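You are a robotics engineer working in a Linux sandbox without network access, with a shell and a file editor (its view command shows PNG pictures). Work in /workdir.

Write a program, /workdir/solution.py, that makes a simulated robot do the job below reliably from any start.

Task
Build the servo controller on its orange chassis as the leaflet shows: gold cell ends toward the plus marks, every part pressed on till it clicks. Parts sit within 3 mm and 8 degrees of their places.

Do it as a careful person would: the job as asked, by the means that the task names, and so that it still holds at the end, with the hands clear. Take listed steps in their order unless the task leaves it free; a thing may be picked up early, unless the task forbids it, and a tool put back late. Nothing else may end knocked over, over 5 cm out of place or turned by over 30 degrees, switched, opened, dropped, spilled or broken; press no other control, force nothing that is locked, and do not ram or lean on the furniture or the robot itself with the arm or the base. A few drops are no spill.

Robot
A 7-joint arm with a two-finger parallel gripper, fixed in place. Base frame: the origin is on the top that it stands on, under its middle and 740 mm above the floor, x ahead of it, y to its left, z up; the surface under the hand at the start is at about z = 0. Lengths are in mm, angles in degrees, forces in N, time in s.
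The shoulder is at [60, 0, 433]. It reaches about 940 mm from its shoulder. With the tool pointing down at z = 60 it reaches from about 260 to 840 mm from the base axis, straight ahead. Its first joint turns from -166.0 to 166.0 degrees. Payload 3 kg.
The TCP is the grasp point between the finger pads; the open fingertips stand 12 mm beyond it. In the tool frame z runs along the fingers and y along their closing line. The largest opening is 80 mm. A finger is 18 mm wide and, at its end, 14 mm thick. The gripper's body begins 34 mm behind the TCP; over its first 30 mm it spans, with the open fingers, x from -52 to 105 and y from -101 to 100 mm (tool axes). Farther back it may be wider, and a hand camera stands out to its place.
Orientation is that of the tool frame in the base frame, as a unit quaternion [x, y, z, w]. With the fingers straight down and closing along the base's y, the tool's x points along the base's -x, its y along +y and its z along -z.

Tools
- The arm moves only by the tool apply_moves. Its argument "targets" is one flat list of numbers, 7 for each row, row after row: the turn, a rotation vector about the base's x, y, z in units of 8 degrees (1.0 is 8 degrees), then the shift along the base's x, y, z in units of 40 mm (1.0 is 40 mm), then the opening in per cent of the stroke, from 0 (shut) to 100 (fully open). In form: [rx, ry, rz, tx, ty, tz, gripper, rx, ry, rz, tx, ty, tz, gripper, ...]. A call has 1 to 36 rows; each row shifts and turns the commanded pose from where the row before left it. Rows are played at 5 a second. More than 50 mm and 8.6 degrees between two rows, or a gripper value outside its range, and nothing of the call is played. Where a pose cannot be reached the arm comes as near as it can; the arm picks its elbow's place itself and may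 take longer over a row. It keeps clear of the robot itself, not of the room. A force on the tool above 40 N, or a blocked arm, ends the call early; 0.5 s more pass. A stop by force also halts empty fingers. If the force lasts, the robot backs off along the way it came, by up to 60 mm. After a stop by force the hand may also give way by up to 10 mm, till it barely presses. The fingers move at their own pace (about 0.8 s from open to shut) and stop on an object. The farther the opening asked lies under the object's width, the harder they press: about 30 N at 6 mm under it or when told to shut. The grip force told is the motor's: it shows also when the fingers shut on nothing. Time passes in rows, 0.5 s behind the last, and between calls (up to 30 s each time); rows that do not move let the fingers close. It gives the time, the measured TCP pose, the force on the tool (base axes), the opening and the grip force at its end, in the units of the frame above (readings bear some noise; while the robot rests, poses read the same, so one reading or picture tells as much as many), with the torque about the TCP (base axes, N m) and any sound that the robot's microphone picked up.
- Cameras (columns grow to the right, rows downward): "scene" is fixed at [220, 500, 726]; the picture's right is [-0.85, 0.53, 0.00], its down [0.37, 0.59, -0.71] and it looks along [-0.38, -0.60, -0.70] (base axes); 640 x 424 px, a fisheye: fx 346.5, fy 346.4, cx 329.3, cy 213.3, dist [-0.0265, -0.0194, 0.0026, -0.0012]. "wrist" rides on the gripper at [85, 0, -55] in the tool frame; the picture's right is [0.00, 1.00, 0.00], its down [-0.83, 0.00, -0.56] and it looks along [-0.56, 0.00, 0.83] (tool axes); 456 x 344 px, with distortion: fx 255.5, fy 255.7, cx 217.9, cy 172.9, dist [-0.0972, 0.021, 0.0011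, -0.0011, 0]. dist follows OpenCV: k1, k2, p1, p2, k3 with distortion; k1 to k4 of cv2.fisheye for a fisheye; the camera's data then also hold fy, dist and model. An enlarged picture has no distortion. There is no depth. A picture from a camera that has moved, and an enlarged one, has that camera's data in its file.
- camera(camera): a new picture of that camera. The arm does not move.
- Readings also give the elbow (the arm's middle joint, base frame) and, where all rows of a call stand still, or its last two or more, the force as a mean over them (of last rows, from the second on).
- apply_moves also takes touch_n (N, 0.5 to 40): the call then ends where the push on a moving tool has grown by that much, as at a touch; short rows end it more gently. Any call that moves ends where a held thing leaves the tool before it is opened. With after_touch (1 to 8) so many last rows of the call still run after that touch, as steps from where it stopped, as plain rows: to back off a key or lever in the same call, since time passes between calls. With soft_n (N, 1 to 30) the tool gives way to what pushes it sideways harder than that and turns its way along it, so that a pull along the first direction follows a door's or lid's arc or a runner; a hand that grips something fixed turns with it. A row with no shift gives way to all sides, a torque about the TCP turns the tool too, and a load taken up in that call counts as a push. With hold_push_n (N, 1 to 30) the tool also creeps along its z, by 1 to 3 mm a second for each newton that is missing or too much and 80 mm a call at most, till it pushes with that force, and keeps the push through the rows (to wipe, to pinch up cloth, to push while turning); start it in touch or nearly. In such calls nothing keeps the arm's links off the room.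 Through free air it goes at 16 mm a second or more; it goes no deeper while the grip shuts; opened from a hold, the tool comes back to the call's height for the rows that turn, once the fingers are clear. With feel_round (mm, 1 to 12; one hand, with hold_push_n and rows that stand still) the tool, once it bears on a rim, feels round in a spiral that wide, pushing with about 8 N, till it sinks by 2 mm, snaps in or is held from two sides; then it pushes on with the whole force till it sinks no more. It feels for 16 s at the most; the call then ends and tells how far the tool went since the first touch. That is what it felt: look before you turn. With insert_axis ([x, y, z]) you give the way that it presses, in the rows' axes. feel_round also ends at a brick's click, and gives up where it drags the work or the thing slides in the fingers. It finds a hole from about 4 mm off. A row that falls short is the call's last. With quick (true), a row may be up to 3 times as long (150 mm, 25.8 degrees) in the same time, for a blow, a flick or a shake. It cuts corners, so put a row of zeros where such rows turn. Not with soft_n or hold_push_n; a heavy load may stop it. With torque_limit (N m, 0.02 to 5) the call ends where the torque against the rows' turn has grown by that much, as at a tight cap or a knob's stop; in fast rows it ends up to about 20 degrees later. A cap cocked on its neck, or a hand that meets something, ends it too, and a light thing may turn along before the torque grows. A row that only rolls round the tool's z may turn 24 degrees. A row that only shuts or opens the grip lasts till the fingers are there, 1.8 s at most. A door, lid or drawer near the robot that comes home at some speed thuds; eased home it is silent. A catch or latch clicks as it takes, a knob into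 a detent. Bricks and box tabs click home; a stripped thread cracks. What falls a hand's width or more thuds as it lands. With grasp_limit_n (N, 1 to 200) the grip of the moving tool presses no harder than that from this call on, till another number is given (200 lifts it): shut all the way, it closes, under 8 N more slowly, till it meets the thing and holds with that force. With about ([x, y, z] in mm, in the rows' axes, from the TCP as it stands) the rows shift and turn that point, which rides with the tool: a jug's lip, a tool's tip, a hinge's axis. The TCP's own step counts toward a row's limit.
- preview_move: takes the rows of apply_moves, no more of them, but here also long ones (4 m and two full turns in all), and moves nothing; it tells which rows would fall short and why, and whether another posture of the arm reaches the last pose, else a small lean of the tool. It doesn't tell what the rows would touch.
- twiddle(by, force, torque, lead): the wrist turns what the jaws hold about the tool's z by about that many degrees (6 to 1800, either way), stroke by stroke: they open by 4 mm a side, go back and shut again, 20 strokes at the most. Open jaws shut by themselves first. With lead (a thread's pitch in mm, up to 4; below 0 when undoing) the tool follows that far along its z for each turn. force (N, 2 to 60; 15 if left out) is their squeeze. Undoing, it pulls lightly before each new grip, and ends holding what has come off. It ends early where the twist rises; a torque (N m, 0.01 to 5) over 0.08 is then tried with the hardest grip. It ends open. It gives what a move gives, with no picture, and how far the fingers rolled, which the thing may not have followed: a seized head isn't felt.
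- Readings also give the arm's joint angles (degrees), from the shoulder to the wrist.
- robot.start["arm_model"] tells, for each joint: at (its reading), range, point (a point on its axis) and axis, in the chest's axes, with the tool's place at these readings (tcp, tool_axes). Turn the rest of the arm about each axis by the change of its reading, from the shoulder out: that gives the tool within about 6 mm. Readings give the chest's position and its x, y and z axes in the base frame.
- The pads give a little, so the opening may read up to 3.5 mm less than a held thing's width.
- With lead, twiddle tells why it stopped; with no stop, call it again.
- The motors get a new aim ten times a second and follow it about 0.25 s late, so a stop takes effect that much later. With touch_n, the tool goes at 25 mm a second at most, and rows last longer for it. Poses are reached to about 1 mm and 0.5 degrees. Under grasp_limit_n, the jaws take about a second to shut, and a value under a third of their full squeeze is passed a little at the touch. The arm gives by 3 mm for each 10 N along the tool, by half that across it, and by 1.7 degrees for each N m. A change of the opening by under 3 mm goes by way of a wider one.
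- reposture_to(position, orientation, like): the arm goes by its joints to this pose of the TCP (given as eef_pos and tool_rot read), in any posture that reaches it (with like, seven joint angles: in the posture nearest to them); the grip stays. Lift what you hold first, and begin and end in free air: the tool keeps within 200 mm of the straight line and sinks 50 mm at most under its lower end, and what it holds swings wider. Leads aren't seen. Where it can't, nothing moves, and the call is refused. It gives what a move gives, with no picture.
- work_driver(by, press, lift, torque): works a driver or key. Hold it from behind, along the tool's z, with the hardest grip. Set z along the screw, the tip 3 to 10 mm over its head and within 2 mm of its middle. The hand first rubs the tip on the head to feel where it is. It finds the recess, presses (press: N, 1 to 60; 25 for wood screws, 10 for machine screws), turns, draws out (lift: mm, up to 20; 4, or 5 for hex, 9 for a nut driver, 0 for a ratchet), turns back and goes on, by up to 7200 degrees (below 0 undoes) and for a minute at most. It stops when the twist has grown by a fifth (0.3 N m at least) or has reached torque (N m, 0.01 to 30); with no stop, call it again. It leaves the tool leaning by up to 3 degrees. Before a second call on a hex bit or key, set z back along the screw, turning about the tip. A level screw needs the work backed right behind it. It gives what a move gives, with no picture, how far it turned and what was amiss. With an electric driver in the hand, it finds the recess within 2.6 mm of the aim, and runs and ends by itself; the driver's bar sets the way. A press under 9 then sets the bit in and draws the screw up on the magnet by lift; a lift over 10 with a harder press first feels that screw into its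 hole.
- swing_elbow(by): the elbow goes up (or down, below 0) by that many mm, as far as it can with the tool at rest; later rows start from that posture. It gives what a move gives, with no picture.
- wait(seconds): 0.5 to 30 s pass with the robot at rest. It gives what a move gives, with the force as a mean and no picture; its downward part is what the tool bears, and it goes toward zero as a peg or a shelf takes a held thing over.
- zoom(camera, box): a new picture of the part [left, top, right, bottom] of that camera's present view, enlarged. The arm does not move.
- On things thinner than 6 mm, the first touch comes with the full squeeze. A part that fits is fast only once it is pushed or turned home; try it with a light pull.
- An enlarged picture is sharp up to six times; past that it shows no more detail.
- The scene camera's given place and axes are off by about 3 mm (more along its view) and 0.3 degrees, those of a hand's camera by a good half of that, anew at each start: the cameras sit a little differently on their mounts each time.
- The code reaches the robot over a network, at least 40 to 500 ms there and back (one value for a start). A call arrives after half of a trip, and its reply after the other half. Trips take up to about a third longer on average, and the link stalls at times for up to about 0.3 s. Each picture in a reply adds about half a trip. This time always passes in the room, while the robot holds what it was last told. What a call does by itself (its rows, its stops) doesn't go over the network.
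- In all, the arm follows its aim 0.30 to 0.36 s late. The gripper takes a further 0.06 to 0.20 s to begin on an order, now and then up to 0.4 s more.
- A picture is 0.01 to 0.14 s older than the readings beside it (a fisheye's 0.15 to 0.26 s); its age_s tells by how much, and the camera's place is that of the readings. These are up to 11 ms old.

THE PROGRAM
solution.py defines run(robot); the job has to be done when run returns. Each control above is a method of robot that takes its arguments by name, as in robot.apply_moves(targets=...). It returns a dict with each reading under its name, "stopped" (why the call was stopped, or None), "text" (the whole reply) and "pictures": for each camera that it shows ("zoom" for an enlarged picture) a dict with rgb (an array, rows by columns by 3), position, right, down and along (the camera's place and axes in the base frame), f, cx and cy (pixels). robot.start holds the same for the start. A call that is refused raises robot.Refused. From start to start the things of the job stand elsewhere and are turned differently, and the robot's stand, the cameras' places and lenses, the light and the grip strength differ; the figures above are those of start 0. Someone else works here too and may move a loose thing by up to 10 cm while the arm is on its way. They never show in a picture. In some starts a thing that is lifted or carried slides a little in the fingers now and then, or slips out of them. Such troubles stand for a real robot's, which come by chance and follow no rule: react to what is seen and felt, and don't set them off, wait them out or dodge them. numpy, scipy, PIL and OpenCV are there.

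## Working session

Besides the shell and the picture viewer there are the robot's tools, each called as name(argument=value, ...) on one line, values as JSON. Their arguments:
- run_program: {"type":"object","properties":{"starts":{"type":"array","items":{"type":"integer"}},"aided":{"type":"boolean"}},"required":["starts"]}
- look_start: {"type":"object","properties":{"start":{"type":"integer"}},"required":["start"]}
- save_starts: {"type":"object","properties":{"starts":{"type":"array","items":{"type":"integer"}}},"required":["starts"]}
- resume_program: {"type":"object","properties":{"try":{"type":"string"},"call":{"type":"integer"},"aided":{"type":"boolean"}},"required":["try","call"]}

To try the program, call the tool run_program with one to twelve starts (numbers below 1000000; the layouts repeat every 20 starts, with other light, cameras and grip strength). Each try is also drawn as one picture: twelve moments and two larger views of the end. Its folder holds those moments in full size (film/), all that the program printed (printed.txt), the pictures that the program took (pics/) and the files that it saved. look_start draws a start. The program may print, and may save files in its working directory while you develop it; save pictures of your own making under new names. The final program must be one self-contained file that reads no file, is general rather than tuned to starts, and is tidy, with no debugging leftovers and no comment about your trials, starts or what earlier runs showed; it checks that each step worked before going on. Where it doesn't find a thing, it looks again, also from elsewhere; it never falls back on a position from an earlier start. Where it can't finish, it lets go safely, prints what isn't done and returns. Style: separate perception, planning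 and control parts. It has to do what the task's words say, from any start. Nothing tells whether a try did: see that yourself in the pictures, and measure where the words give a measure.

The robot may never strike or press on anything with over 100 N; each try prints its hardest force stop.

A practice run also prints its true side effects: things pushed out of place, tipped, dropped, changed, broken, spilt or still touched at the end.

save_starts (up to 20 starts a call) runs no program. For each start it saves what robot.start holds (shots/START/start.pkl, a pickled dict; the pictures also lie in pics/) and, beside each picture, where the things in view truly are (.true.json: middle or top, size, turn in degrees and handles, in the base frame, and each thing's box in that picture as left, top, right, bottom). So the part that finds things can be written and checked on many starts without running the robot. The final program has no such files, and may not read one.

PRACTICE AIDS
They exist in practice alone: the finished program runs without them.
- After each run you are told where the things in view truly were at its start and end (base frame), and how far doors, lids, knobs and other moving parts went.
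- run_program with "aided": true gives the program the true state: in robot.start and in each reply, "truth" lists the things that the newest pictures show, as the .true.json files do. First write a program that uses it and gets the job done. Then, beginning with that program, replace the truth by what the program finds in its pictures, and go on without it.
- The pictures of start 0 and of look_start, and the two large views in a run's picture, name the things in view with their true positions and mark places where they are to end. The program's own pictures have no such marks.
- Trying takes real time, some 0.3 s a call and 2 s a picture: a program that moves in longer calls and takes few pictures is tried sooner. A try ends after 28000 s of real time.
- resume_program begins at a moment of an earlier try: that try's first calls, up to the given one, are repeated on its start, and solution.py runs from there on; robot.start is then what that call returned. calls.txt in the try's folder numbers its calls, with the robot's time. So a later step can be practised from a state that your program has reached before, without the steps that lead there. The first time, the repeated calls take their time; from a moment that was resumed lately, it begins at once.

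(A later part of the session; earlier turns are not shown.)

run_program(starts=[112,113,114,115,116,117,118,119,120,121,122,123], aided=true)

```text
start 112: the program ran to its end; ended at 1146 s after 739 calls; force stops 1, the hardest at 40 N; side effects: none; picture: runs/061_start112/film.png
truly, at the start (base frame, mm): main board middle [628.0, 77.0, 26.0], turned 152.0 degrees; display module middle [349.0, 164.0, 9.0], turned -82.0 degrees; driver module middle [284.0, 65.0, 11.0], turned -29.0 degrees; relay middle [490.0, -66.0, 11.0], turned 170.0 degrees; fuse middle [449.0, -6.0, 10.0], turned -55.0 degrees; terminal block middle [542.0, -76.0, 10.0], turned -158.0 degrees; buzzer middle [441.0, 55.0, 9.0], turned 161.0 degrees; lithium cell middle [-41.0, -156.0, 9.0], turned -53.0 degrees; lithium cell middle [46.0, -215.0, 9.0], turned -177.0 degrees; controller hood middle [146.0, -420.0, 29.0], turned 110.0 degrees; knob middle [-5.0, -294.0, 9.0], turned 99.0 degrees; index pin middle [587.0, 311.0, 33.0], turned -135.0 degrees; thumb nut middle [541.0, 258.0, 7.0], turned -135.0 degrees; pin stand middle [587.0, 311.0, 11.0], turned -135.0 degrees; joint servo middle [610.0, 211.0, 16.0], turned 51.0 degrees; joint servo middle [653.0, 259.0, 16.0], turned -129.0 degrees
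truly, at the end (base frame, mm): main board middle [314.0, -102.0, 49.0], turned -135.0 degrees; display module middle [357.0, -60.0, 42.0], turned -135.0 degrees; driver module middle [335.0, -81.0, 43.0], turned -135.0 degrees; relay middle [316.0, -100.0, 44.0], turned 45.0 degrees; fuse middle [300.0, -115.0, 43.0], turned -135.0 degrees; terminal block middle [285.0, -131.0, 43.0], turned 45.0 degrees; controller hood middle [297.0, -85.0, 52.0], turned -135.0 degrees; knob middle [266.0, -149.0, 74.0], turned 0.0 degrees; cell rest middle [117.0, -159.0, 7.0], turned -135.0 degrees; servo controller leaflet middle [520.0, -308.0, 133.0], turned -135.0 degrees
truly, parts that move: lower arm link turns from -20 (shut) to 40 (open) degrees: 25 at the start, 25 to 25 on the way, 25 at the end; forearm link turns from -30 (shut) to 45 (open) degrees: 25 at the start, 25 to 25 on the way, 25 at the end
The second cell is not where it was.
The servo controller is built.

start 113: the program ran to its end; ended at 880 s after 658 calls; force stops 0; side effects: none; picture: runs/061_start113/film.png
truly, at the start (base frame, mm): main board middle [410.0, 362.0, 26.0], turned -104.0 degrees; display module middle [313.0, 414.0, 9.0], turned 41.0 degrees; driver module middle [361.0, 180.0, 11.0], turned 172.0 degrees; relay middle [231.0, 325.0, 11.0], turned -140.0 degrees; fuse middle [40.0, 319.0, 10.0], turned 98.0 degrees; terminal block middle [117.0, 302.0, 10.0], turned -169.0 degrees; buzzer middle [289.0, 465.0, 9.0], turned 53.0 degrees; lithium cell middle [450.0, 81.0, 9.0], turned -103.0 degrees; lithium cell middle [397.0, 112.0, 9.0], turned -87.0 degrees; controller hood middle [356.0, -136.0, 29.0], turned -96.0 degrees; knob middle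 [243.0, -106.0, 9.0], turned 39.0 degrees; joint servo middle [282.0, 580.0, 16.0], turned 96.0 degrees; thumb nut middle [200.0, 565.0, 7.0], turned -90.0 degrees; index pin middle [195.0, 635.0, 33.0], turned -90.0 degrees; joint servo middle [278.0, 645.0, 16.0], turned -84.0 degrees; counterweight middle [365.0, 625.0, 7.0], turned -90.0 degrees
truly, at the end (base frame, mm): main board middle [294.0, 150.0, 49.0], turned -90.0 degrees; display module middle [294.0, 210.0, 42.0], turned 90.0 degrees; driver module middle [294.0, 179.0, 43.0], turned -90.0 degrees; relay middle [294.0, 153.0, 44.0], turned 90.0 degrees; fuse middle [294.0, 131.0, 43.0], turned 90.0 degrees; terminal block middle [294.0, 109.0, 43.0], turned -90.0 degrees; controller hood middle [270.0, 150.0, 52.0], turned -90.0 degrees; knob middle [294.0, 83.0, 74.0], turned -13.0 degrees; cell rest middle [195.0, -30.0, 7.0], turned -90.0 degrees; servo controller leaflet middle [592.0, 109.0, 133.0], turned -92.0 degrees
The servo controller is built.

start 114: the program ran to its end; ended at 1242 s after 836 calls; force stops 0; side effects: none; picture: runs/061_start114/film.png
truly, at the start (base frame, mm): main board middle [341.0, 471.0, 26.0], turned 94.0 degrees; display module middle [170.0, 320.0, 9.0], turned 102.0 degrees; driver module middle [447.0, 138.0, 11.0], turned 62.0 degrees; relay middle [338.0, 347.0, 11.0], turned 29.0 degrees; fuse middle [430.0, 192.0, 10.0], turned -81.0 degrees; terminal block middle [290.0, 288.0, 10.0], turned 7.0 degrees; buzzer middle [372.0, 276.0, 9.0], turned -168.0 degrees; lithium cell middle [314.0, -231.0, 9.0], turned 90.0 degrees; lithium cell middle [472.0, -177.0, 9.0], turned -41.0 degrees; controller hood middle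 [365.0, -33.0, 29.0], turned -175.0 degrees; knob middle [337.0, -162.0, 9.0], turned -4.0 degrees; servo controller leaflet middle [592.0, 146.0, 133.0], turned -92.0 degrees
truly, at the end (base frame, mm): main board middle [294.0, 150.0, 49.0], turned -90.0 degrees; display module middle [294.0, 210.0, 42.0], turned -90.0 degrees; driver module middle [294.0, 179.0, 43.0], turned -90.0 degrees; relay middle [294.0, 153.0, 44.0], turned -90.0 degrees; fuse middle [294.0, 131.0, 43.0], turned 90.0 degrees; terminal block middle [294.0, 109.0, 43.0], turned 90.0 degrees; controller hood middle [270.0, 150.0, 52.0], turned -90.0 degrees; knob middle [294.0, 83.0, 74.0], turned -57.0 degrees; cell rest middle [195.0, -30.0, 7.0], turned -90.0 degrees; servo controller leaflet middle [592.0, 146.0, 133.0], turned -92.0 degrees
Trouble with the main board: the arm was stopped: the held thing left the tool; the commanded pose is now the measured one.
The main board is no longer in the fingers.
Trouble with the main board: the arm was stopped: the held thing left the tool; the commanded pose is now the measured one.
The main board is no longer in the fingers.
The display module is not where it was.
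The servo controller is built.

start 115: the program ran to its end; ended at 1030 s after 707 calls; force stops 0; side effects: none; picture: runs/061_start115/film.png
truly, at the start (base frame, mm): main board middle [370.0, 119.0, 26.0], turned 67.0 degrees; display module middle [387.0, -33.0, 9.0], turned -67.0 degrees; driver module middle [232.0, 161.0, 11.0], turned -45.0 degrees; relay middle [168.0, 11.0, 11.0], turned 24.0 degrees; fuse middle [433.0, -234.0, 10.0], turned -85.0 degrees; terminal block middle [287.0, 26.0, 10.0], turned -12.0 degrees; buzzer middle [396.0, -106.0, 9.0], turned -52.0 degrees; lithium cell middle [351.0, -313.0, 9.0], turned 40.0 degrees; lithium cell middle [99.0, -240.0, 13.0], turned 90.0 degrees; controller hood middle [360.0, -516.0, 29.0], turned 20.0 degrees; servo controller leaflet middle [589.0, -159.0, 133.0], turned -90.0 degrees
truly, at the end (base frame, mm): main board middle [294.0, -150.0, 49.0], turned -90.0 degrees; display module middle [294.0, -90.0, 42.0], turned -90.0 degrees; driver module middle [294.0, -121.0, 43.0], turned -90.0 degrees; relay middle [294.0, -147.0, 44.0], turned 90.0 degrees; fuse middle [294.0, -169.0, 43.0], turned -90.0 degrees; terminal block middle [294.0, -191.0, 43.0], turned -90.0 degrees; controller hood middle [270.0, -150.0, 52.0], turned -90.0 degrees; knob middle [294.0, -217.0, 74.0], turned -43.0 degrees; cell rest middle [75.0, -240.0, 7.0], turned -90.0 degrees; servo controller leaflet middle [589.0, -159.0, 133.0], turned -90.0 degrees
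truly, parts that move: lower arm link turns from -20 (shut) to 40 (open) degrees: 25 at the start, 25 to 25 on the way, 25 at the end; forearm link turns from -30 (shut) to 45 (open) degrees: 25 at the start, 25 to 25 on the way, 25 at the end; arm turret turns from -135 (shut) to 45 (open) degrees: -90 at the start, -90 to -90 on the way, -90 at the end
The servo controller is built.

start 116: the program ran to its end; ended at 1028 s after 710 calls; force stops 0; side effects: none; picture: runs/061_start116/film.png
truly, at the start (base frame, mm): main board middle [403.0, 367.0, 26.0], turned 3.0 degrees; display module middle [320.0, 232.0, 9.0], turned 144.0 degrees; driver module middle [417.0, 91.0, 11.0], turned -164.0 degrees; relay middle [113.0, 259.0, 11.0], turned 79.0 degrees; fuse middle [209.0, 182.0, 10.0], turned -165.0 degrees; terminal block middle [440.0, 186.0, 10.0], turned -1.0 degrees; buzzer middle [290.0, 302.0, 9.0], turned -6.0 degrees; lithium cell middle [204.0, -114.0, 13.0], turned -89.0 degrees; lithium cell middle [344.0, -125.0, 9.0], turned -9.0 degrees; controller hood middle [379.0, -319.0, 29.0], turned -120.0 degrees; knob middle [133.0, -185.0, 9.0], turned 15.0 degrees; servo controller leaflet middle [587.0, 84.0, 133.0], turned -92.0 degrees; cell rest middle [228.0, -114.0, 7.0], turned -89.0 degrees
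truly, at the end (base frame, mm): main board middle [294.0, 50.0, 49.0], turned -90.0 degrees; display module middle [294.0, 110.0, 42.0], turned 90.0 degrees; driver module middle [294.0, 79.0, 43.0], turned -90.0 degrees; relay middle [294.0, 53.0, 44.0], turned -90.0 degrees; fuse middle [294.0, 31.0, 43.0], turned 90.0 degrees; terminal block middle [294.0, 9.0, 43.0], turned -90.0 degrees; buzzer middle [238.0, 50.0, 32.0], turned 84.0 degrees; lithium cell middle [206.0, -164.0, 11.0], turned -89.0 degrees; lithium cell middle [238.0, 102.0, 36.0], turned -90.0 degrees; controller hood middle [379.0, -319.0, 29.0], turned -120.0 degrees; knob middle [133.0, -185.0, 9.0], turned 15.0 degrees; cell rest middle [228.0, -113.0, 7.0], turned -89.0 degrees
truly, parts that move: forearm link turns from -30 (shut) to 45 (open) degrees: 25 at the start, 25 to 25 on the way, 25 at the end
Trouble with the terminal block: the arm was stopped: the held thing left the tool; the commanded pose is now the measured one.
The terminal block is no longer in the fingers.
Trouble with the second cell: there is no clear way for the arm.
Trouble with the second cell: there is no clear way for the arm.
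Trouble with the second cell: there is no clear way for the arm.
Trouble with the second cell: there is no clear way for the arm.
Trouble with the second cell: there is no clear way for the arm.
Trouble with the second cell: there is no clear way for the arm.
Trouble with the second cell: there is no clear way for the arm.
Trouble with the second cell: there is no clear way for the arm.
Trouble with the second cell: there is no clear way for the arm.
Trouble with the second cell: there is no clear way for the arm.
Trouble with the second cell: there is no clear way for the arm.
Trouble with the second cell: there is no clear way for the arm.
Trouble with the second cell: there is no clear way for the arm.
Trouble with the second cell: there is no clear way for the arm.
Trouble with the second cell: there is no clear way for the arm.
Trouble with the second cell: there is no clear way for the arm.
Giving up: the second cell would not go on.
Not fitted: second cell, hood, knob.

start 117: the program ran to its end; ended at 901 s after 670 calls; force stops 0; side effects: none; picture: runs/061_start117/film.png
truly, at the start (base frame, mm): main board middle [437.0, 540.0, 26.0], turned 90.0 degrees; display module middle [365.0, 274.0, 9.0], turned -13.0 degrees; driver module middle [289.0, 482.0, 11.0], turned -12.0 degrees; relay middle [369.0, 517.0, 11.0], turned 5.0 degrees; fuse middle [402.0, 137.0, 10.0], turned 49.0 degrees; terminal block middle [401.0, 382.0, 10.0], turned -150.0 degrees; buzzer middle [425.0, 333.0, 9.0], turned -50.0 degrees; lithium cell middle [277.0, 92.0, 9.0], turned -167.0 degrees; lithium cell middle [396.0, 179.0, 9.0], turned 5.0 degrees; controller hood middle [457.0, -90.0, 29.0], turned -104.0 degrees; servo controller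 leaflet middle [586.0, 250.0, 133.0], turned -90.0 degrees; joint servo middle [282.0, 680.0, 16.0], turned 96.0 degrees; thumb nut middle [200.0, 665.0, 7.0], turned -90.0 degrees; counterweight middle [365.0, 725.0, 7.0], turned -90.0 degrees; index pin middle [195.0, 735.0, 33.0], turned -90.0 degrees; joint servo middle [278.0, 745.0, 16.0], turned -84.0 degrees
truly, at the end (base frame, mm): main board middle [294.0, 250.0, 49.0], turned -90.0 degrees; display module middle [294.0, 310.0, 42.0], turned 90.0 degrees; driver module middle [294.0, 279.0, 43.0], turned -90.0 degrees; relay middle [294.0, 253.0, 44.0], turned 90.0 degrees; fuse middle [294.0, 231.0, 43.0], turned 90.0 degrees; terminal block middle [294.0, 209.0, 43.0], turned -90.0 degrees; controller hood middle [270.0, 250.0, 52.0], turned -90.0 degrees; knob middle [294.0, 183.0, 74.0], turned -24.0 degrees; cell rest middle [195.0, 70.0, 7.0], turned -90.0 degrees; servo controller leaflet middle [586.0, 250.0, 133.0], turned -90.0 degrees
Could not look at [ 119. -335.]: there is no clear way for the arm
The servo controller is built.

start 118: the program ran to its end; ended at 1956 s after 1115 calls; force stops 0; side effects: none; picture: runs/061_start118/film.png
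truly, at the start (base frame, mm): main board middle [677.0, 233.0, 26.0], turned -143.0 degrees; display module middle [447.0, 277.0, 9.0], turned -33.0 degrees; driver module middle [443.0, 417.0, 11.0], turned 49.0 degrees; relay middle [500.0, 43.0, 11.0], turned 34.0 degrees; fuse middle [436.0, 214.0, 10.0], turned 52.0 degrees; terminal block middle [418.0, -75.0, 10.0], turned 113.0 degrees; buzzer middle [560.0, 113.0, 9.0], turned 4.0 degrees; lithium cell middle [193.0, -1.0, 13.0], turned -142.0 degrees; lithium cell middle [282.0, -81.0, 9.0], turned -158.0 degrees; controller hood middle [214.0, -286.0, 29.0], turned -69.0 degrees; knob middle [373.0, -125.0, 9.0], turned -88.0 degrees; servo controller leaflet middle [592.0, -176.0, 133.0], turned -133.0 degrees; cell rest middle [208.0, -20.0, 7.0], turned -142.0 degrees
truly, at the end (base frame, mm): main board middle [385.0, 40.0, 49.0], turned -135.0 degrees; display module middle [427.0, 82.0, 42.0], turned -135.0 degrees; driver module middle [405.0, 60.0, 43.0], turned 45.0 degrees; relay middle [387.0, 42.0, 44.0], turned 45.0 degrees; fuse middle [371.0, 26.0, 43.0], turned 45.0 degrees; terminal block middle [356.0, 10.0, 43.0], turned 45.0 degrees; controller hood middle [368.0, 56.0, 52.0], turned -135.0 degrees; knob middle [337.0, -8.0, 74.0], turned 105.0 degrees; cell rest middle [204.0, -23.0, 7.0], turned -155.0 degrees; servo controller leaflet middle [592.0, -176.0, 133.0], turned -133.0 degrees
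truly, parts that move: lower arm link turns from -20 (shut) to 40 (open) degrees: 25 at the start, 25 to 25 on the way, 25 at the end
Trouble with the display module: the arm was stopped on its way.
The display module is no longer in the fingers.
Trouble with the driver module: the arm was stopped: the held thing left the tool; the commanded pose is now the measured one.
The driver module is no longer in the fingers.
Trouble with the buzzer: the arm was stopped on its way.
The buzzer is no longer in the fingers.
Trouble with the buzzer: the arm was stopped on its way.
The buzzer is no longer in the fingers.
The servo controller is built.

start 119: the program ran to its end; ended at 1336 s after 842 calls; force stops 0; side effects: none; picture: runs/061_start119/film.png
truly, at the start (base frame, mm): main board middle [665.0, -37.0, 26.0], turned -126.0 degrees; display module middle [474.0, -105.0, 9.0], turned -159.0 degrees; driver module middle [399.0, 32.0, 11.0], turned -116.0 degrees; relay middle [503.0, -13.0, 11.0], turned 119.0 degrees; fuse middle [224.0, 211.0, 10.0], turned -34.0 degrees; terminal block middle [541.0, 162.0, 10.0], turned 72.0 degrees; buzzer middle [402.0, 98.0, 9.0], turned 24.0 degrees; lithium cell middle [333.0, -208.0, 9.0], turned -29.0 degrees; lithium cell middle [88.0, -255.0, 9.0], turned 35.0 degrees; controller hood middle [199.0, -358.0, 29.0], turned 37.0 degrees; knob middle [21.0, -340.0, 9.0], turned -84.0 degrees; joint servo middle [610.0, 211.0, 16.0], turned 51.0 degrees; thumb nut middle [541.0, 258.0, 7.0], turned -135.0 degrees; index pin middle [587.0, 311.0, 33.0], turned -135.0 degrees; joint servo middle [653.0, 259.0, 16.0], turned -129.0 degrees; pin stand middle [587.0, 311.0, 11.0], turned -135.0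 degrees
truly, at the end (base frame, mm): main board middle [314.0, -102.0, 49.0], turned -135.0 degrees; display module middle [356.0, -59.0, 42.0], turned 45.0 degrees; driver module middle [334.0, -81.0, 43.0], turned -135.0 degrees; relay middle [316.0, -100.0, 44.0], turned -135.0 degrees; fuse middle [301.0, -115.0, 43.0], turned 45.0 degrees; terminal block middle [285.0, -131.0, 43.0], turned 45.0 degrees; controller hood middle [297.0, -85.0, 52.0], turned -135.0 degrees; knob middle [267.0, -149.0, 74.0], turned 146.0 degrees; cell rest middle [117.0, -159.0, 7.0], turned -135.0 degrees; servo controller leaflet middle [494.0, -332.0, 133.0], turned -134.0 degrees
truly, parts that move: lower arm link turns from -20 (shut) to 40 (open) degrees: 25 at the start, 25 to 25 on the way, 25 at the end; forearm link turns from -30 (shut) to 45 (open) degrees: 25 at the start, 25 to 25 on the way, 25 at the end; arm turret turns from -135 (shut) to 45 (open) degrees: -90 at the start, -90 to -90 on the way, -90 at the end
The display module is not where it was.
Trouble with the display module: the arm was stopped: the held thing left the tool; the commanded pose is now the measured one.
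The display module is no longer in the fingers.
Could not look at [700. 296.]: there is no clear way for the arm
Could not look at [700. 296.]: there is no clear way for the arm
Could not look at [700. 296.]: there is no clear way for the arm
Could not look at [700. 296.]: there is no clear way for the arm
The servo controller is built.

start 120: the program ran to its end; ended at 1333 s after 713 calls; force stops 0; side effects: none; picture: runs/061_start120/film.png
truly, at the start (base frame, mm): main board middle [319.0, 287.0, 26.0], turned -163.0 degrees; display module middle [423.0, 185.0, 9.0], turned 52.0 degrees; driver module middle [398.0, 69.0, 11.0], turned -120.0 degrees; relay middle [172.0, 147.0, 11.0], turned -2.0 degrees; fuse middle [424.0, 128.0, 10.0], turned 91.0 degrees; buzzer middle [340.0, -200.0, 9.0], turned -177.0 degrees; lithium cell middle [397.0, 7.0, 9.0], turned -137.0 degrees; lithium cell middle [374.0, -137.0, 9.0], turned 117.0 degrees; controller hood middle [369.0, -402.0, 29.0], turned 153.0 degrees; knob middle [131.0, -354.0, 9.0], turned 161.0 degrees; servo controller leaflet middle [586.0, -50.0, 133.0], turned -90.0 degrees
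truly, at the end (base frame, mm): main board middle [294.0, -50.0, 49.0], turned -90.0 degrees; display module middle [294.0, 10.0, 42.0], turned 90.0 degrees; driver module middle [294.0, -21.0, 43.0], turned -90.0 degrees; relay middle [294.0, -47.0, 44.0], turned 90.0 degrees; fuse middle [294.0, -69.0, 43.0], turned 90.0 degrees; terminal block middle [294.0, -91.0, 43.0], turned 90.0 degrees; controller hood middle [270.0, -50.0, 52.0], turned -90.0 degrees; knob middle [294.0, -117.0, 74.0], turned 69.0 degrees; cell rest middle [195.0, -230.0, 7.0], turned -90.0 degrees; servo controller leaflet middle [586.0, -50.0, 133.0], turned -90.0 degrees
truly, parts that move: lower arm link turns from -20 (shut) to 40 (open) degrees: 25 at the start, 25 to 25 on the way, 25 at the end; arm turret turns from -135 (shut) to 45 (open) degrees: -90 at the start, -90 to -90 on the way, -90 at the end; forearm link turns from -30 (shut) to 45 (open) degrees: 25 at the start, 25 to 25 on the way, 25 at the end
The servo controller is built.

start 121: the program ran to its end; ended at 1271 s after 880 calls; force stops 0; side effects: none; picture: runs/061_start121/film.png
truly, at the start (base frame, mm): main board middle [169.0, 344.0, 26.0], turned -50.0 degrees; display module middle [3.0, 244.0, 9.0], turned -16.0 degrees; driver module middle [97.0, 311.0, 11.0], turned 47.0 degrees; relay middle [278.0, 367.0, 11.0], turned 76.0 degrees; fuse middle [416.0, 214.0, 10.0], turned -9.0 degrees; terminal block middle [382.0, 163.0, 10.0], turned 54.0 degrees; buzzer middle [279.0, 223.0, 9.0], turned 18.0 degrees; lithium cell middle [380.0, -286.0, 9.0], turned -124.0 degrees; controller hood middle [583.0, -33.0, 29.0], turned -34.0 degrees; knob middle [417.0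, -18.0, 9.0], turned 145.0 degrees; servo controller leaflet middle [520.0, 308.0, 133.0], turned -45.0 degrees; counterweight middle [28.0, 488.0, 7.0], turned -45.0 degrees; joint servo middle [1.0, 398.0, 16.0], turned 141.0 degrees
truly, at the end (base frame, mm): main board middle [314.0, 102.0, 49.0], turned -45.0 degrees; display module middle [271.0, 144.0, 42.0], turned -45.0 degrees; driver module middle [293.0, 122.0, 43.0], turned -45.0 degrees; relay middle [312.0, 104.0, 44.0], turned 135.0 degrees; fuse middle [327.0, 88.0, 43.0], turned -45.0 degrees; terminal block middle [343.0, 73.0, 43.0], turned -45.0 degrees; controller hood middle [297.0, 85.0, 52.0], turned -45.0 degrees; knob middle [361.0, 55.0, 74.0], turned 147.0 degrees; cell rest middle [371.0, -95.0, 7.0], turned -45.0 degrees; servo controller leaflet middle [520.0, 308.0, 133.0], turned -45.0 degrees
truly, parts that move: arm turret turns from -135 (shut) to 45 (open) degrees: -90 at the start, -90 to -90 on the way, -90 at the end
Trouble with the driver module: the arm was stopped: the held thing left the tool; the commanded pose is now the measured one.
The driver module is no longer in the fingers.
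The servo controller is built.

start 122: the program ran to its end; ended at 2386 s after 1335 calls; force stops 0; side effects: none; picture: runs/061_start122/film.png
truly, at the start (base frame, mm): main board middle [416.0, 229.0, 26.0], turned -88.0 degrees; display module middle [407.0, -94.0, 9.0], turned -50.0 degrees; driver module middle [364.0, 110.0, 11.0], turned -164.0 degrees; relay middle [174.0, 218.0, 11.0], turned 125.0 degrees; fuse middle [416.0, 32.0, 10.0], turned -106.0 degrees; terminal block middle [257.0, 126.0, 10.0], turned -77.0 degrees; buzzer middle [220.0, 270.0, 9.0], turned -35.0 degrees; lithium cell middle [289.0, -206.0, 9.0], turned -83.0 degrees; lithium cell middle [144.0, -351.0, 9.0], turned 71.0 degrees; controller hood middle [379.0, -408.0, 29.0], turned -120.0 degrees; knob middle [371.0, -171.0, 9.0], turned -163.0 degrees; servo controller leaflet middle [596.0, -77.0, 133.0], turned -90.0 degrees; cell rest middle [195.0, -230.0, 7.0], turned -90.0 degrees
truly, at the end (base frame, mm): main board middle [294.0, -50.0, 49.0], turned -90.0 degrees; display module middle [294.0, 10.0, 42.0], turned 90.0 degrees; driver module middle [294.0, -21.0, 43.0], turned -90.0 degrees; relay middle [294.0, -47.0, 44.0], turned -90.0 degrees; fuse middle [294.0, -69.0, 43.0], turned -90.0 degrees; terminal block middle [294.0, -91.0, 43.0], turned -90.0 degrees; controller hood middle [270.0, -50.0, 52.0], turned -90.0 degrees; knob middle [294.0, -117.0, 74.0], turned 164.0 degrees; cell rest middle [195.0, -230.0, 7.0], turned -90.0 degrees; servo controller leaflet middle [596.0, -77.0, 133.0], turned -90.0 degrees
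truly, parts that move: lower arm link turns from -20 (shut) to 40 (open) degrees: 25 at the start, 25 to 25 on the way, 25 at the end; forearm link turns from -30 (shut) to 45 (open) degrees: 25 at the start, 25 to 25 on the way, 25 at the end; arm turret turns from -135 (shut) to 45 (open) degrees: -90 at the start, -90 to -90 on the way, -90 at the end
Trouble with the buzzer: the fingers have shut.
The buzzer is no longer in the fingers.
Could not look at [516. 518.]: there is no clear way for the arm
Could not look at [516. 518.]: there is no clear way for the arm
Could not look at [516. 518.]: there is no clear way for the arm
Could not look at [516. 518.]: there is no clear way for the arm
Could not look at [322. 499.]: there is no clear way for the arm
Could not look at [322. 499.]: there is no clear way for the arm
Could not look at [322. 499.]: there is no clear way for the arm
Could not look at [322. 499.]: there is no clear way for the arm
Could not look at [250. 499.]: there is no clear way for the arm
Could not look at [250. 499.]: there is no clear way for the arm
Could not look at [250. 499.]: there is no clear way for the arm
Could not look at [250. 499.]: there is no clear way for the arm
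Could not look at [540. 517.]: there is no clear way for the arm
Could not look at [540. 517.]: there is no clear way for the arm
Could not look at [540. 517.]: there is no clear way for the arm
Could not look at [540. 517.]: there is no clear way for the arm
Could not look at [285. 499.]: there is no clear way for the arm
Could not look at [285. 499.]: there is no clear way for the arm
Could not look at [285. 499.]: there is no clear way for the arm
Could not look at [285. 499.]: there is no clear way for the arm
Could not look at [210. 498.]: there is no clear way for the arm
Could not look at [210. 498.]: there is no clear way for the arm
Could not look at [210. 498.]: there is no clear way for the arm
Could not look at [210. 498.]: there is no clear way for the arm
Could not look at [659. 512.]: there is no clear way for the arm
Could not look at [659. 512.]: there is no clear way for the arm
Could not look at [659. 512.]: there is no clear way for the arm
Could not look at [659. 512.]: there is no clear way for the arm
Trouble with the buzzer: it was not found.
Could not look at [274. 452.]: there is no clear way for the arm
Trouble with the knob: the arm was stopped on its way.
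The knob is no longer in the fingers.
The servo controller is built.

start 123: the program ran to its end; ended at 937 s after 680 calls; force stops 0; side effects: none; picture: runs/061_start123/film.png
truly, at the start (base frame, mm): main board middle [395.0, -149.0, 26.0], turned 38.0 degrees; display module middle [273.0, 50.0, 9.0], turned -63.0 degrees; driver module middle [381.0, 1.0, 11.0], turned -71.0 degrees; relay middle [324.0, -93.0, 11.0], turned -143.0 degrees; lithium cell middle [170.0, -419.0, 9.0], turned -115.0 degrees; lithium cell middle [254.0, -264.0, 9.0], turned -129.0 degrees; controller hood middle [30.0, -521.0, 29.0], turned 9.0 degrees; knob middle [8.0, -350.0, 9.0], turned -146.0 degrees; counterweight middle [594.0, 78.0, 7.0], turned -135.0 degrees; joint servo middle [504.0, 105.0, 16.0], turned 51.0 degrees; joint servo middle [546.0, 153.0, 16.0], turned -129.0 degrees; forearm link middle [733.0, 172.0, 113.0], turned to 25.0 degrees (shut -30.0, open 45.0); thumb nut middle [435.0, 152.0, 7.0], turned -135.0 degrees; lower arm link middle [680.0, 225.0, 132.0], turned to 25.0 degrees (shut -20.0, open 40.0); servo controller leaflet middle [431.0, -406.0, 133.0], turned -136.0 degrees; pin stand middle [481.0, 205.0, 11.0], turned -135.0 degrees
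truly, at the end (base frame, mm): main board middle [208.0, -208.0, 49.0], turned -135.0 degrees; driver module middle [228.0, -187.0, 43.0], turned -135.0 degrees; relay middle [210.0, -206.0, 44.0], turned -135.0 degrees; fuse middle [194.0, -221.0, 43.0], turned 46.0 degrees; terminal block middle [179.0, -237.0, 43.0], turned -135.0 degrees; controller hood middle [191.0, -191.0, 52.0], turned -135.0 degrees; knob middle [160.0, -255.0, 74.0], turned 80.0 degrees; cell rest middle [11.0, -265.0, 7.0], turned -135.0 degrees; servo controller leaflet middle [431.0, -406.0, 133.0], turned -136.0 degrees
truly, parts that move: forearm link turns from -30 (shut) to 45 (open) degrees: 25 at the start, 25 to 25 on the way, 25 at the end; lower arm link turns from -20 (shut) to 40 (open) degrees: 25 at the start, 25 to 25 on the way, 25 at the end; arm turret turns from -135 (shut) to 45 (open) degrees: -90 at the start, -90 to -90 on the way, -90 at the end
The servo controller is built.
```

```bash
cd /workdir; awk '/== first/{p=1} p' runs/061_start116/log.txt | cut -c1-190 | head -44; grep -h -B2 -A2 '40 N' runs/061_start112/log.txt | cut -c1-160
```

```text
[169] == first cell  cpu 79 call 624
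[169] DEV [ -18.3   31.1  -13.2  138.8 -147.5  -12.7 -143. ] [ -20.4   31.2   -8.5  137.3 -159.4  -12.4 -129.3]
[171]  hover 0.88 22 80 [ -20.   31.   -8.  137. -159.  -12. -129.] T[ 0.8  0.9 -0.4] yaw -0.5 tilt 0
[173]   z [ 0.1 -0.4  0.1] 0.97
[175]   shut 64.0 [-0.   0.  -0.3] [0.2 0.1 0. ] [-0. -0.  0.] 0.77 T[ 0.3 -0.2  0.4] yaw -0.4 tilt 0 in tool [-0.1  0.1 20.2] 90.0
[175]  seat 17 [  19.   17.   -5.  161. -141.   -3.  -24.] centred by [ 0.   0.7 -0. ]
[175]   in    [-0.3 -0.6 -6.6] [ 0.5  0.  -4. ]
[175]     call 664 None stopped in row 11: the force on the tool changed by as much as was asked; the commanded pose now lie [-0.1 -0.4 -0.2]
[175]     call 672 snap None [-0.1 -0.1  5.2]
[175]    force before/after 5.6 [-0.1 -0.1  5.2] z 6.0
[175]   press first cell [ 0.2 -0.3 -1. ] [-0.1 -0.1  5.2] 1
[175] == second cell  cpu 81 call 673
[177]  hover 0.85 97 32 [-58.  33.  -4. 148.  29.  52.  -2.] T[ 1.2  0.6 -0.4] yaw -0.1 tilt 0
[179]   z [ 0.  -0.1  0.6] 0.92
[181]   shut 17.3 [ 0.3  0.5 -0.2] [ 0.2  0.3 -0. ] [-0. -0. -0.] 0.95 T[-0.7 -0.5 -0.3] yaw -0.1 tilt 1 in tool [-7.5  0.  16.8] -180.0
[181] PRINT Trouble with the second cell: there is no clear way for the arm.
[181] PRINT Trouble with the second cell: there is no clear way for the arm.
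[181] PRINT Trouble with the second cell: there is no clear way for the arm.
[181] PRINT Trouble with the second cell: there is no clear way for the arm.
[181] PRINT Trouble with the second cell: there is no clear way for the arm.
[181] PRINT Trouble with the second cell: there is no clear way for the arm.
[181] PRINT Trouble with the second cell: there is no clear way for the arm.
[181] PRINT Trouble with the second cell: there is no clear way for the arm.
[181] PRINT Trouble with the second cell: there is no clear way for the arm.
[181] PRINT Trouble with the second cell: there is no clear way for the arm.
[181] PRINT Trouble with the second cell: there is no clear way for the arm.
[181] PRINT Trouble with the second cell: there is no clear way for the arm.
[181] PRINT Trouble with the second cell: there is no clear way for the arm.
[181] PRINT Trouble with the second cell: there is no clear way for the arm.
[181] PRINT Trouble with the second cell: there is no clear way for the arm.
[181] PRINT Trouble with the second cell: there is no clear way for the arm.
[181] PRINT Giving up: the second cell would not go on.
[181]     call 708 None stopped in row 14: the force on the tool changed by as much as was asked; the commanded pose now lie [ 0.7 -0.2 -0.2]
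[181] PRINT Not fitted: second cell, hood, knob.
[154]   in    [-0.2 -0.2 -2.4] [ 0.1 -0.1  1.3]
[154] DEV [ -42.4   16.7   34.7  155.   139.3  -14.5 -194. ] [ -47.6   17.3   41.9  157.   130.   -15.4 -182.7]
[154]     call 690 snap stopped in row 3: the force on the tool passed its limit at 40 N (the readings are from after the st [-0.4  1.4  6.8]
[154]     short 690 [-0.7  0.1  0.8] [-0.4  1.4  6.8] [ 0.   0.  -0.9] [0. 0. 0.] [  -4.5   25.3    1.   154.3  130.5   -0.8 -178.8] 
[154]   press hood [-0.7  0.1  0.3] [-0.4  1.4  6.8] 1
```

```bash
cd /workdir; cat src/d_arm.py | sed -n 1,200p
```

```text
# ======================================================================================
# Planning: the arm's kinematics and its clearance
# ======================================================================================

SHOULDER = np.array([60.0, 0.0, 433.0])
LIMITS = np.array([[-164, 164], [-99, 99], [-120, 120], [6, 174], [-164, 164], [-33, 179], [-209, 119]], float)
JOINT_SIGN = np.array([1, 1, 1, -1, 1, -1, 1])
JOINT_ZERO = np.array([0, 0, 0, 0, 0, 180, 45])
JOINT_WEIGHT = np.array([1.0, 1.0, 0.7, 1.0, 0.8, 0.8, 0.45])
UPPER_ARM, FOREARM, ELBOW_OFFSET, WRIST_OFFSET = 316.0, 384.0, 82.5, 88.0
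LINKS = [(0, 0, 0), (0, 0, -90), (0, UPPER_ARM, 90), (ELBOW_OFFSET, 0, 90), (-ELBOW_OFFSET, FOREARM, -90),
         (0, 0, 90), (WRIST_OFFSET, 0, 90)]
FLANGE_TO_TOOL = pose((0, 0, 207), 135)
TOOL_TO_CAMERA = pose((85, 0, -55), 0, -34.22) @ pose(yaw=90)

# Balls that cover the links, as (link, x, y, z, radius); the first ones make up the trunk.
TRUNK_BALLS = [(0, 0, 0, -290, 74), (0, 0, 0, -230, 62), (0, 0, 0, -170, 57), (0, 0, -20, -110, 58),
               (0, 0, -50, -55, 60), (0, 0, -72, 0, 60), (0, 0, 0, 0, 58), (1, 0, 0, 72, 60),
               (1, 0, -55, 50, 60), (1, 0, -110, 20, 58)]
ELBOW_BALLS = [(1, 0, -170, 0, 57), (2, 0, 0, -100, 57), (2, 40, 25, -45, 57), (2, 82, 55, 0, 57),
               (3, 0, 0, 55, 57), (3, -40, 45, 25, 57), (3, -82, 100, 0, 57), (4, 0, 0, -230, 57),
               (4, 0, 35, -185, 45), (4, 0, 75, -140, 35)]
WRIST_BALLS = [(4, 0, 85, -95, 32), (4, 0, 88, -50, 38), (4, 0, 85, 0, 52), (5, 0, 0, 10, 54), (5, 45, 5, 5, 46),
               (5, 88, 35, 0, 49), (5, 88, -10, 0, 46), (6, 0, 0, 75, 47), (6, 45, 45, 82, 34)]
BALLS = np.array(TRUNK_BALLS + ELBOW_BALLS + WRIST_BALLS, float)
TRUNK, OUTER, WRIST = slice(len(TRUNK_BALLS)), slice(len(TRUNK_BALLS), None), slice(-len(WRIST_BALLS), None)
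PEDESTAL = (Boxes.spanning((-202, 147, -123, 211, 69, 100), (-202, 141, -129, 217, 69, 100),
                           (-112, 112, -75, 75, 0, 70), (-75, 75, -112, 112, 0, 70),
                           (-100, 70, -100, 100, 100, 200), (-200, -115, 125, 210, 100, 1400))
            + Boxes(pose((60, 0, 150), (-60, -30, 0, 30, 60)), [(93, 25, 50)] * 5))
BENCH = Boxes.spanning((-2000, 2000, -2000, 2000, -100, 0))
HAND_BODY = (Boxes.spanning((-23, 23, -93, 93, -37, -34), (-23, 23, -97, 97, -41, -37), (-23, 23, -101, 101, -62, -41),
                            (-31, 31, -101, 101, -112, -62), (-53, -28, -18, 18, -82, -45), (28, 85, -8, 8, -98, -57))
             + Boxes.spanning((-19, 19, -12.5, 12.5, -24, 0)).at(TOOL_TO_CAMERA))
FINGERTIP = 12.0
PADS = Boxes.spanning((-7, 7, -40, 40, -5, FINGERTIP - 2))


def finger(inner, outer):
    """The room that the finger on the side of +y takes while its pad goes from the outer place to the inner."""
    return Boxes.spanning((-9, 9, inner, outer + 14, -9, FINGERTIP), (-11, 11, inner + 8, outer + 26, -34, -9))


def fingers(opening, shut_to=None):
    """The room that the fingers take, at one opening or on their way between two."""
    one = finger((opening if shut_to is None else shut_to) / 2, opening / 2)
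    return one + one.at(pose(yaw=180))


def link_frames(q):
    """The frames of the seven links and of the tool, (n, 8, 4, 4), for joint readings (n, 7)."""
    angles = np.radians(np.atleast_2d(q) * JOINT_SIGN + JOINT_ZERO)
    T, frames = pose(SHOULDER), []
    for (a, d, roll), c, s in zip(LINKS, np.cos(angles).T, np.sin(angles).T):
        turn = np.tile(np.eye(4), (len(angles), 1, 1))
        turn[:, 0, 0], turn[:, 0, 1], turn[:, 1, 0], turn[:, 1, 1], turn[:, 2, 3] = c, -s, s, c, d
        T = T @ pose((a, 0, 0), roll=roll) @ turn
        frames.append(T)
    return np.stack(frames + [T @ FLANGE_TO_TOOL], 1)


def postures_for(T, step=3.0):
    """The joint readings within the limits that put the tool at T, sampled along the last joint."""
    flange = T @ inv(FLANGE_TO_TOOL)
    t7 = np.radians(np.arange(*LIMITS[6], step) + JOINT_ZERO[6])
    x6, y6 = np.outer(np.cos(t7), flange[:3, 0]) - np.outer(np.sin(t7), flange[:3, 1]), -flange[:3, 2]
    y5 = np.cross(y6, x6)
    v = flange[:3, 3] - WRIST_OFFSET * x6 - SHOULDER
    k_cos, k_sin = FOREARM * UPPER_ARM - ELBOW_OFFSET ** 2, ELBOW_OFFSET * (FOREARM + UPPER_ARM)
    stretch = (dot(v, v) - UPPER_ARM ** 2 - FOREARM ** 2 - 2 * ELBOW_OFFSET ** 2) / (2 * np.hypot(k_cos, k_sin))
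    found = []
    with np.errstate(invalid='ignore'):
        t4 = -np.arccos(stretch) - np.arctan2(k_sin, k_cos)
        c4, s4 = np.cos(t4)[:, None], np.sin(t4)[:, None]
        across = UPPER_ARM * s4 + ELBOW_OFFSET * (c4 - 1)
        along = UPPER_ARM * c4 - ELBOW_OFFSET * s4 + FOREARM
        for wrist, side in itertools.product((1, -1), repeat=2):
            t6 = np.arctan2(dot(v, x6), v @ y6) + wrist * np.arccos(along[:, 0] / np.hypot(dot(v, x6), v @ y6))
            c6, s6 = np.cos(t6)[:, None], np.sin(t6)[:, None]
            z5, x5 = s6 * x6 + c6 * y6, c6 * x6 - s6 * y6
            x4 = (v - along * z5) / across
            t5 = np.arctan2(-dot(x4, y5), dot(x4, x5))
            x3, z3 = c4 * x4 - s4 * z5, s4 * x4 + c4 * z5
            t1, t2 = np.arctan2(side * z3[:, 1], side * z3[:, 0]), side * np.arccos(z3[:, 2])
            x2 = np.c_[np.cos(t1) * np.cos(t2), np.sin(t1) * np.cos(t2), -np.sin(t2)]
            t3 = np.arctan2(x3[:, 1] * np.cos(t1) - x3[:, 0] * np.sin(t1), dot(x3, x2))
            found.append((np.degrees(np.c_[t1, t2, t3, t4, t5, t6, t7]) - JOINT_ZERO) * JOINT_SIGN)
        q = (np.concatenate(found) - LIMITS.mean(1) + 180) % 360 - 180 + LIMITS.mean(1)
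        return q[limit_margin(q) > 0]


def limit_margin(q):
    return np.minimum(q - LIMITS[:, 0], LIMITS[:, 1] - q).min(-1)


def joint_distance(a, b):
    return norm((a - b) * JOINT_WEIGHT, axis=-1)


def comfort(q, hand, room):
    """How well each posture keeps the links clear: under 0 it is ruled out, 1 is ample."""
    frames = link_frames(q)
    on_link = frames[:, BALLS[:, 0].astype(int)]
    centres, radii = np.einsum('nbij,bj->nbi', on_link[..., :3, :3], BALLS[:, 1:4]) + on_link[..., :3, 3], BALLS[:, 4]
    wrist_to_trunk = (norm(centres[:, WRIST, None] - centres[:, None, TRUNK], axis=-1)
                      - radii[WRIST, None] - radii[TRUNK])
    trunk_in_tool = np.einsum('nbi,nij->nbj', centres[:, TRUNK] - frames[:, None, 7, :3, 3], frames[:, 7, :3, :3])
    to_itself = np.minimum(wrist_to_trunk.min((1, 2)), (hand.distance(trunk_in_tool) - radii[TRUNK]).min(1) - 14)
    to_room = ((room + PEDESTAL + BENCH).distance(centres[:, OUTER]) - radii[OUTER]).min(1)
    elbow_height = frames[:, 3, 2, 3] - SHOULDER[2]
    return np.min([(limit_margin(q) - 1.5) / 12, (to_itself - 14) / 25, (to_room - 15) / 40,
                   (elbow_height + 60) / 150, np.ones(len(frames))], axis=0)


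def stroke_postures(poses, hand, room):
    """Postures at the first pose from which the arm runs smoothly through the others, and their comfort."""
    first = q = postures_for(poses[0])
    if not len(q):
        return q, np.zeros(0)
    ease = comfort(q, hand, room)
    for T in poses[1:]:
        onward = postures_for(T)
        if not len(onward) or ease.max() <= 0:
            return first[:0], ease[:0]
        steps = norm(q[:, None] - onward, axis=-1)
        q = onward[steps.argmin(1)]
        ease = np.where(steps.min(1) < 30, np.minimum(ease, comfort(onward, Boxes(), room)[steps.argmin(1)]), -1)
    return first[ease > 0], ease[ease > 0]


def way_is_clear(a, b, hand, room, margin):
    """Whether the straight way in joint space is clear; near its ends the hand may be as close as it is there."""
    q = np.linspace(a, b, int(abs(a - b).max() / 2.5) + 3)
    tools = link_frames(q)[:, 7]
    for things, wanted in ((room + BENCH, margin), (PEDESTAL, 16)):
        gaps = hand.gap(tools, things)
        if (gaps < min(wanted, gaps[0] - 2, gaps[-1] - 2)).any():
            return False
    ease = comfort(q, hand, room)
    return bool((ease >= min(0, ease[0] - 0.05, ease[-1] - 0.05)).all())


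def plan_way(start, goal, hand, room, loft, margin=22.0):
    """Postures that lead from start to goal on clear straight ways in joint space, or None."""
    if way_is_clear(start, goal, hand, room, margin):
        return [goal]
    nodes = np.vstack([start, goal, waypoints(start, goal, hand, room, loft, margin)])
    heights = link_frames(nodes)[:, 7, 2, 3]
    cost = joint_distance(nodes[:, None], nodes) + 25 + 0.1 * (heights[:, None] + heights)
    cost[0, 1] = 0
    checked = set()
    for _ in range(250):
        length, before = dijkstra(cost, indices=0, return_predecessors=True)
        if not np.isfinite(length[1]):
            break
        path = [1]
        while path[0] != 0:
            path.insert(0, int(before[path[0]]))
        for i, j in zip(path, path[1:]):
            if (i, j) not in checked and not way_is_clear(nodes[i], nodes[j], hand, room, margin):
                cost[i, j] = cost[j, i] = 0
                break
            checked.add((i, j))
        else:
            return list(nodes[path[1:]])
    return None


def waypoints(start, goal, hand, room, loft, margin):
    """Clear postures, tool down, between two postures and about the loft above them."""
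    tools = link_frames(np.array([start, goal]))[:, 7]
    spots = tools[:, :3, 3] - [*SHOULDER[:2], 0]
    polar = np.c_[norm(spots[:, :2], axis=1), np.arctan2(spots[:, 1], spots[:, 0]), spots[:, 2]]
    nodes = []
    for share in np.tile([0, 0.25, 0.5, 0.75, 1], 18):
        radius, bearing, height = (1 - share) * polar[0] + share * polar[1]
        radius += CHANCE.uniform(0, 1) * (CHANCE.uniform(250, 420) - radius)
        between = (1 - share) * start + share * goal
        yaw = heading(link_frames(between)[0, 7]) + 180 + CHANCE.normal(0, 25)
        T = downward((SHOULDER[0] + radius * np.cos(bearing), radius * np.sin(bearing),
                      max(height, 110) + CHANCE.exponential(loft)), yaw)
        q = postures_for(T, 9)
        if len(q) and hand.gap(T, room + BENCH + PEDESTAL)[0] > margin + 5:
            q = q[comfort(q, hand, room) > 0.15]
            nodes += [q[joint_distance(q, near).argmin()] for near in (between, start, goal) if len(q)]
    return np.unique(np.reshape(nodes, (-1, 7)), axis=0)
```

```bash
cd /workdir/dev; export OMP_NUM_THREADS=1; export PYTHONPATH=.:$PYTHONPATH; sed -n 1,60p lib.py | cut -c1-200; ls ../runs/061_start116/ | grep -E 'c6|pkl' | tail -5; tail -50 ../runs/061_start116/calls.txt | head -30
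```

```text
import glob, json, sys, time
for f in ('a_geometry','b_shapes','b_kit','c_vision','c_search','c_world','d_arm','e_plan'):
    try: exec(compile(open(f'/workdir/src/{f}.py').read(),f,'exec'))
    except FileNotFoundError: pass
from util import load, save
np.set_printoptions(precision=2,suppress=True,linewidth=170)
def mk(p,mount=np.eye(4),opening=80):
    c=load(p); v=View(c,mount)
    if 'dist' in c: v=View(c,mount,v.given@inv(TOOL_TO_CAMERA),opening)
    return v
def draw(v,shape,T,im=None,k=2,col=(0,255,255)):
    if im is None: im=cv2.resize(v.rgb,None,fx=k,fy=k,interpolation=cv2.INTER_CUBIC)
    for u in v.project(carry(T,shape.edges(v.eye(T))[:,:3])): cv2.circle(im,tuple(np.clip(((u+.5)*k-.5)*8,-1e5,1e5).round().astype(int).tolist()),8,col,-1,cv2.LINE_AA,3)
    return im
def dims(shape,obs,reach=1.0,show=None):
    """obs: list of (T,[views]); estimates plane offsets with free level poses"""
    cols={};A=[];b=[];w=[]
    def col(k): return cols.setdefault(k,len(cols))
    for oi,(T,views) in enumerate(obs):
        for v in views:
            m=match_edges(v,shape,T,reach); r=m.misses(T); P=carry(T,m.rows[:,:3]); u0=v.project(P)
            G=np.stack([dot(v.project(P+e*.01)-u0,m.normals)/.01 for e in T[:3,:3].T],-1)
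            for i,row in enumerate(m.rows):
                s=shape.solids[int(row[14])];e={}
                if row[12]: N=np.array([row[6:9]]);D=N.T
                else: N=np.array([row[6:9],row[9:12]]);D=np.linalg.pinv(N)
                for n,d in zip(N,D.T):
                    nl=s.frame[:3,:3].T@n; ax=abs(nl).argmax()
                    if s.round and abs(nl[2])<.5:
                        e[col((int(row[14]),'r'))]=G[i]@d
                        if not np.allclose(s.outline.mean(0),0): e[col((int(row[14]),'cx'))]=G[i]@d*nl[0];e[col((int(row[14]),'cy'))]=G[i]@d*nl[1]
                    else: e[col((int(row[14]),'xyz'[ax]+'-+'[int(nl[ax]>0)]))]=G[i]@d
                A.append(e);b.append(-r[i]);w.append(m.weights[i])
    M=np.zeros((len(A),len(cols)))
    for i,e in enumerate(A):
        for k,x in e.items(): M[i,k]=x
    b=np.array(b);w=np.array(w);x=np.zeros(len(cols))
    for sp in (6,4,2,1.5,1,1):
        ww=w/(1+((M@x-b)/sp)**2)**2; H=(M.T*ww)@M; x=np.linalg.solve(H+np.eye(len(x))*2,(M.T*ww)@b)
    for i,s in enumerate(shape.solids):
        if show and i not in show: continue
        base={'x-':s.outline[:,0].min(),'x+':s.outline[:,0].max(),'y-':s.outline[:,1].min(),'y+':s.outline[:,1].max(),'z-':s.low,'z+':s.high,'r':np.ptp(s.outline[:,0])/2,'cx':s.outline[:,0].mean(),'cy
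        print('  ',i,' '.join(f"{k}{base[k]:.1f}>{base[k]+x[cols[i,k]]*(-1 if k[-1]=='-' else 1):.2f}" for k in base if (i,k) in cols and H[cols[i,k],cols[i,k]]>15))
def classim(v):
    im=np.zeros(v.classes.shape+(3,),np.uint8)+np.uint8([255,0,255])
    for b,c in ((WOOD,(170,130,80)),(LIGHT,(230,230,230)),(DARK,(20,20,20)),(RED,(200,0,0)),(ORANGE,(255,120,0)),(PURPLE,(120,0,200)),(BLUE,(0,60,255)),(GREEN,(0,180,0)),(YELLOW,(255,255,0))): im[(v.c
    return im
def mapim(B):
    im=cv2.resize(np.where(B.wood[...,None],np.uint8([200,170,120]),np.uint8([90,90,90])),None,fx=2,fy=2,interpolation=cv2.INTER_NEAREST)
    for boxes,c in ((B.walls,(255,255,255)),(B.leaflet,(0,255,255)),(B.strangers,(255,0,0)),(B.assembly()+B.loose(),(0,0,255)),(OWN_BODY,(0,0,0))):
        for f,h in zip(boxes.frames,boxes.halves):
            P=carry(f,np.array(list(itertools.product((1,-1),repeat=3)))*h)
            u=((P[:,:2]-GRID[0,0,:2])/GRID_STEP*2+1).astype(np.int32)
            cv2.polylines(im,[cv2.convexHull(u)],True,c,1)
            if boxes is B.strangers: cv2.putText(im,f'{2*h[2]:.0f}',tuple(u.mean(0).astype(int).tolist()),0,.33,(255,255,0))
    return im
def log(*a): print(*a)
def pv(run,n):
    c=load(f'/workdir/runs/{run}/p{n:03d}.png'); return View(c,np.array(c['tool']),np.array(c['mount']),c['opening'],c['cast'] if 'cast' in c else cast_of(run))
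def sheet(ims,cols=3,w=608,name='m.png'):
c77.pkl
i112.pkl
i127.pkl
i142.pkl
i157.pkl
661 932.5 s apply_moves
662 933.5 s reposture_to
663 936.0 s apply_moves
664 938.9 s apply_moves
665 940.2 s apply_moves
666 941.5 s apply_moves
667 942.8 s apply_moves
668 944.1 s apply_moves
669 945.4 s apply_moves
670 946.7 s apply_moves
671 948.0 s apply_moves
672 949.4 s apply_moves
673 950.7 s apply_moves
674 964.3 s reposture_to
675 966.1 s reposture_to
676 968.1 s reposture_to
677 970.1 s reposture_to
678 971.4 s apply_moves
679 971.5 s camera
680 971.6 s zoom
681 974.2 s apply_moves
682 974.2 s camera
683 974.4 s zoom
684 976.0 s apply_moves
685 977.5 s apply_moves
686 980.4 s apply_moves
687 981.9 s apply_moves
688 982.0 s camera
689 982.1 s zoom
690 983.3 s apply_moves
```

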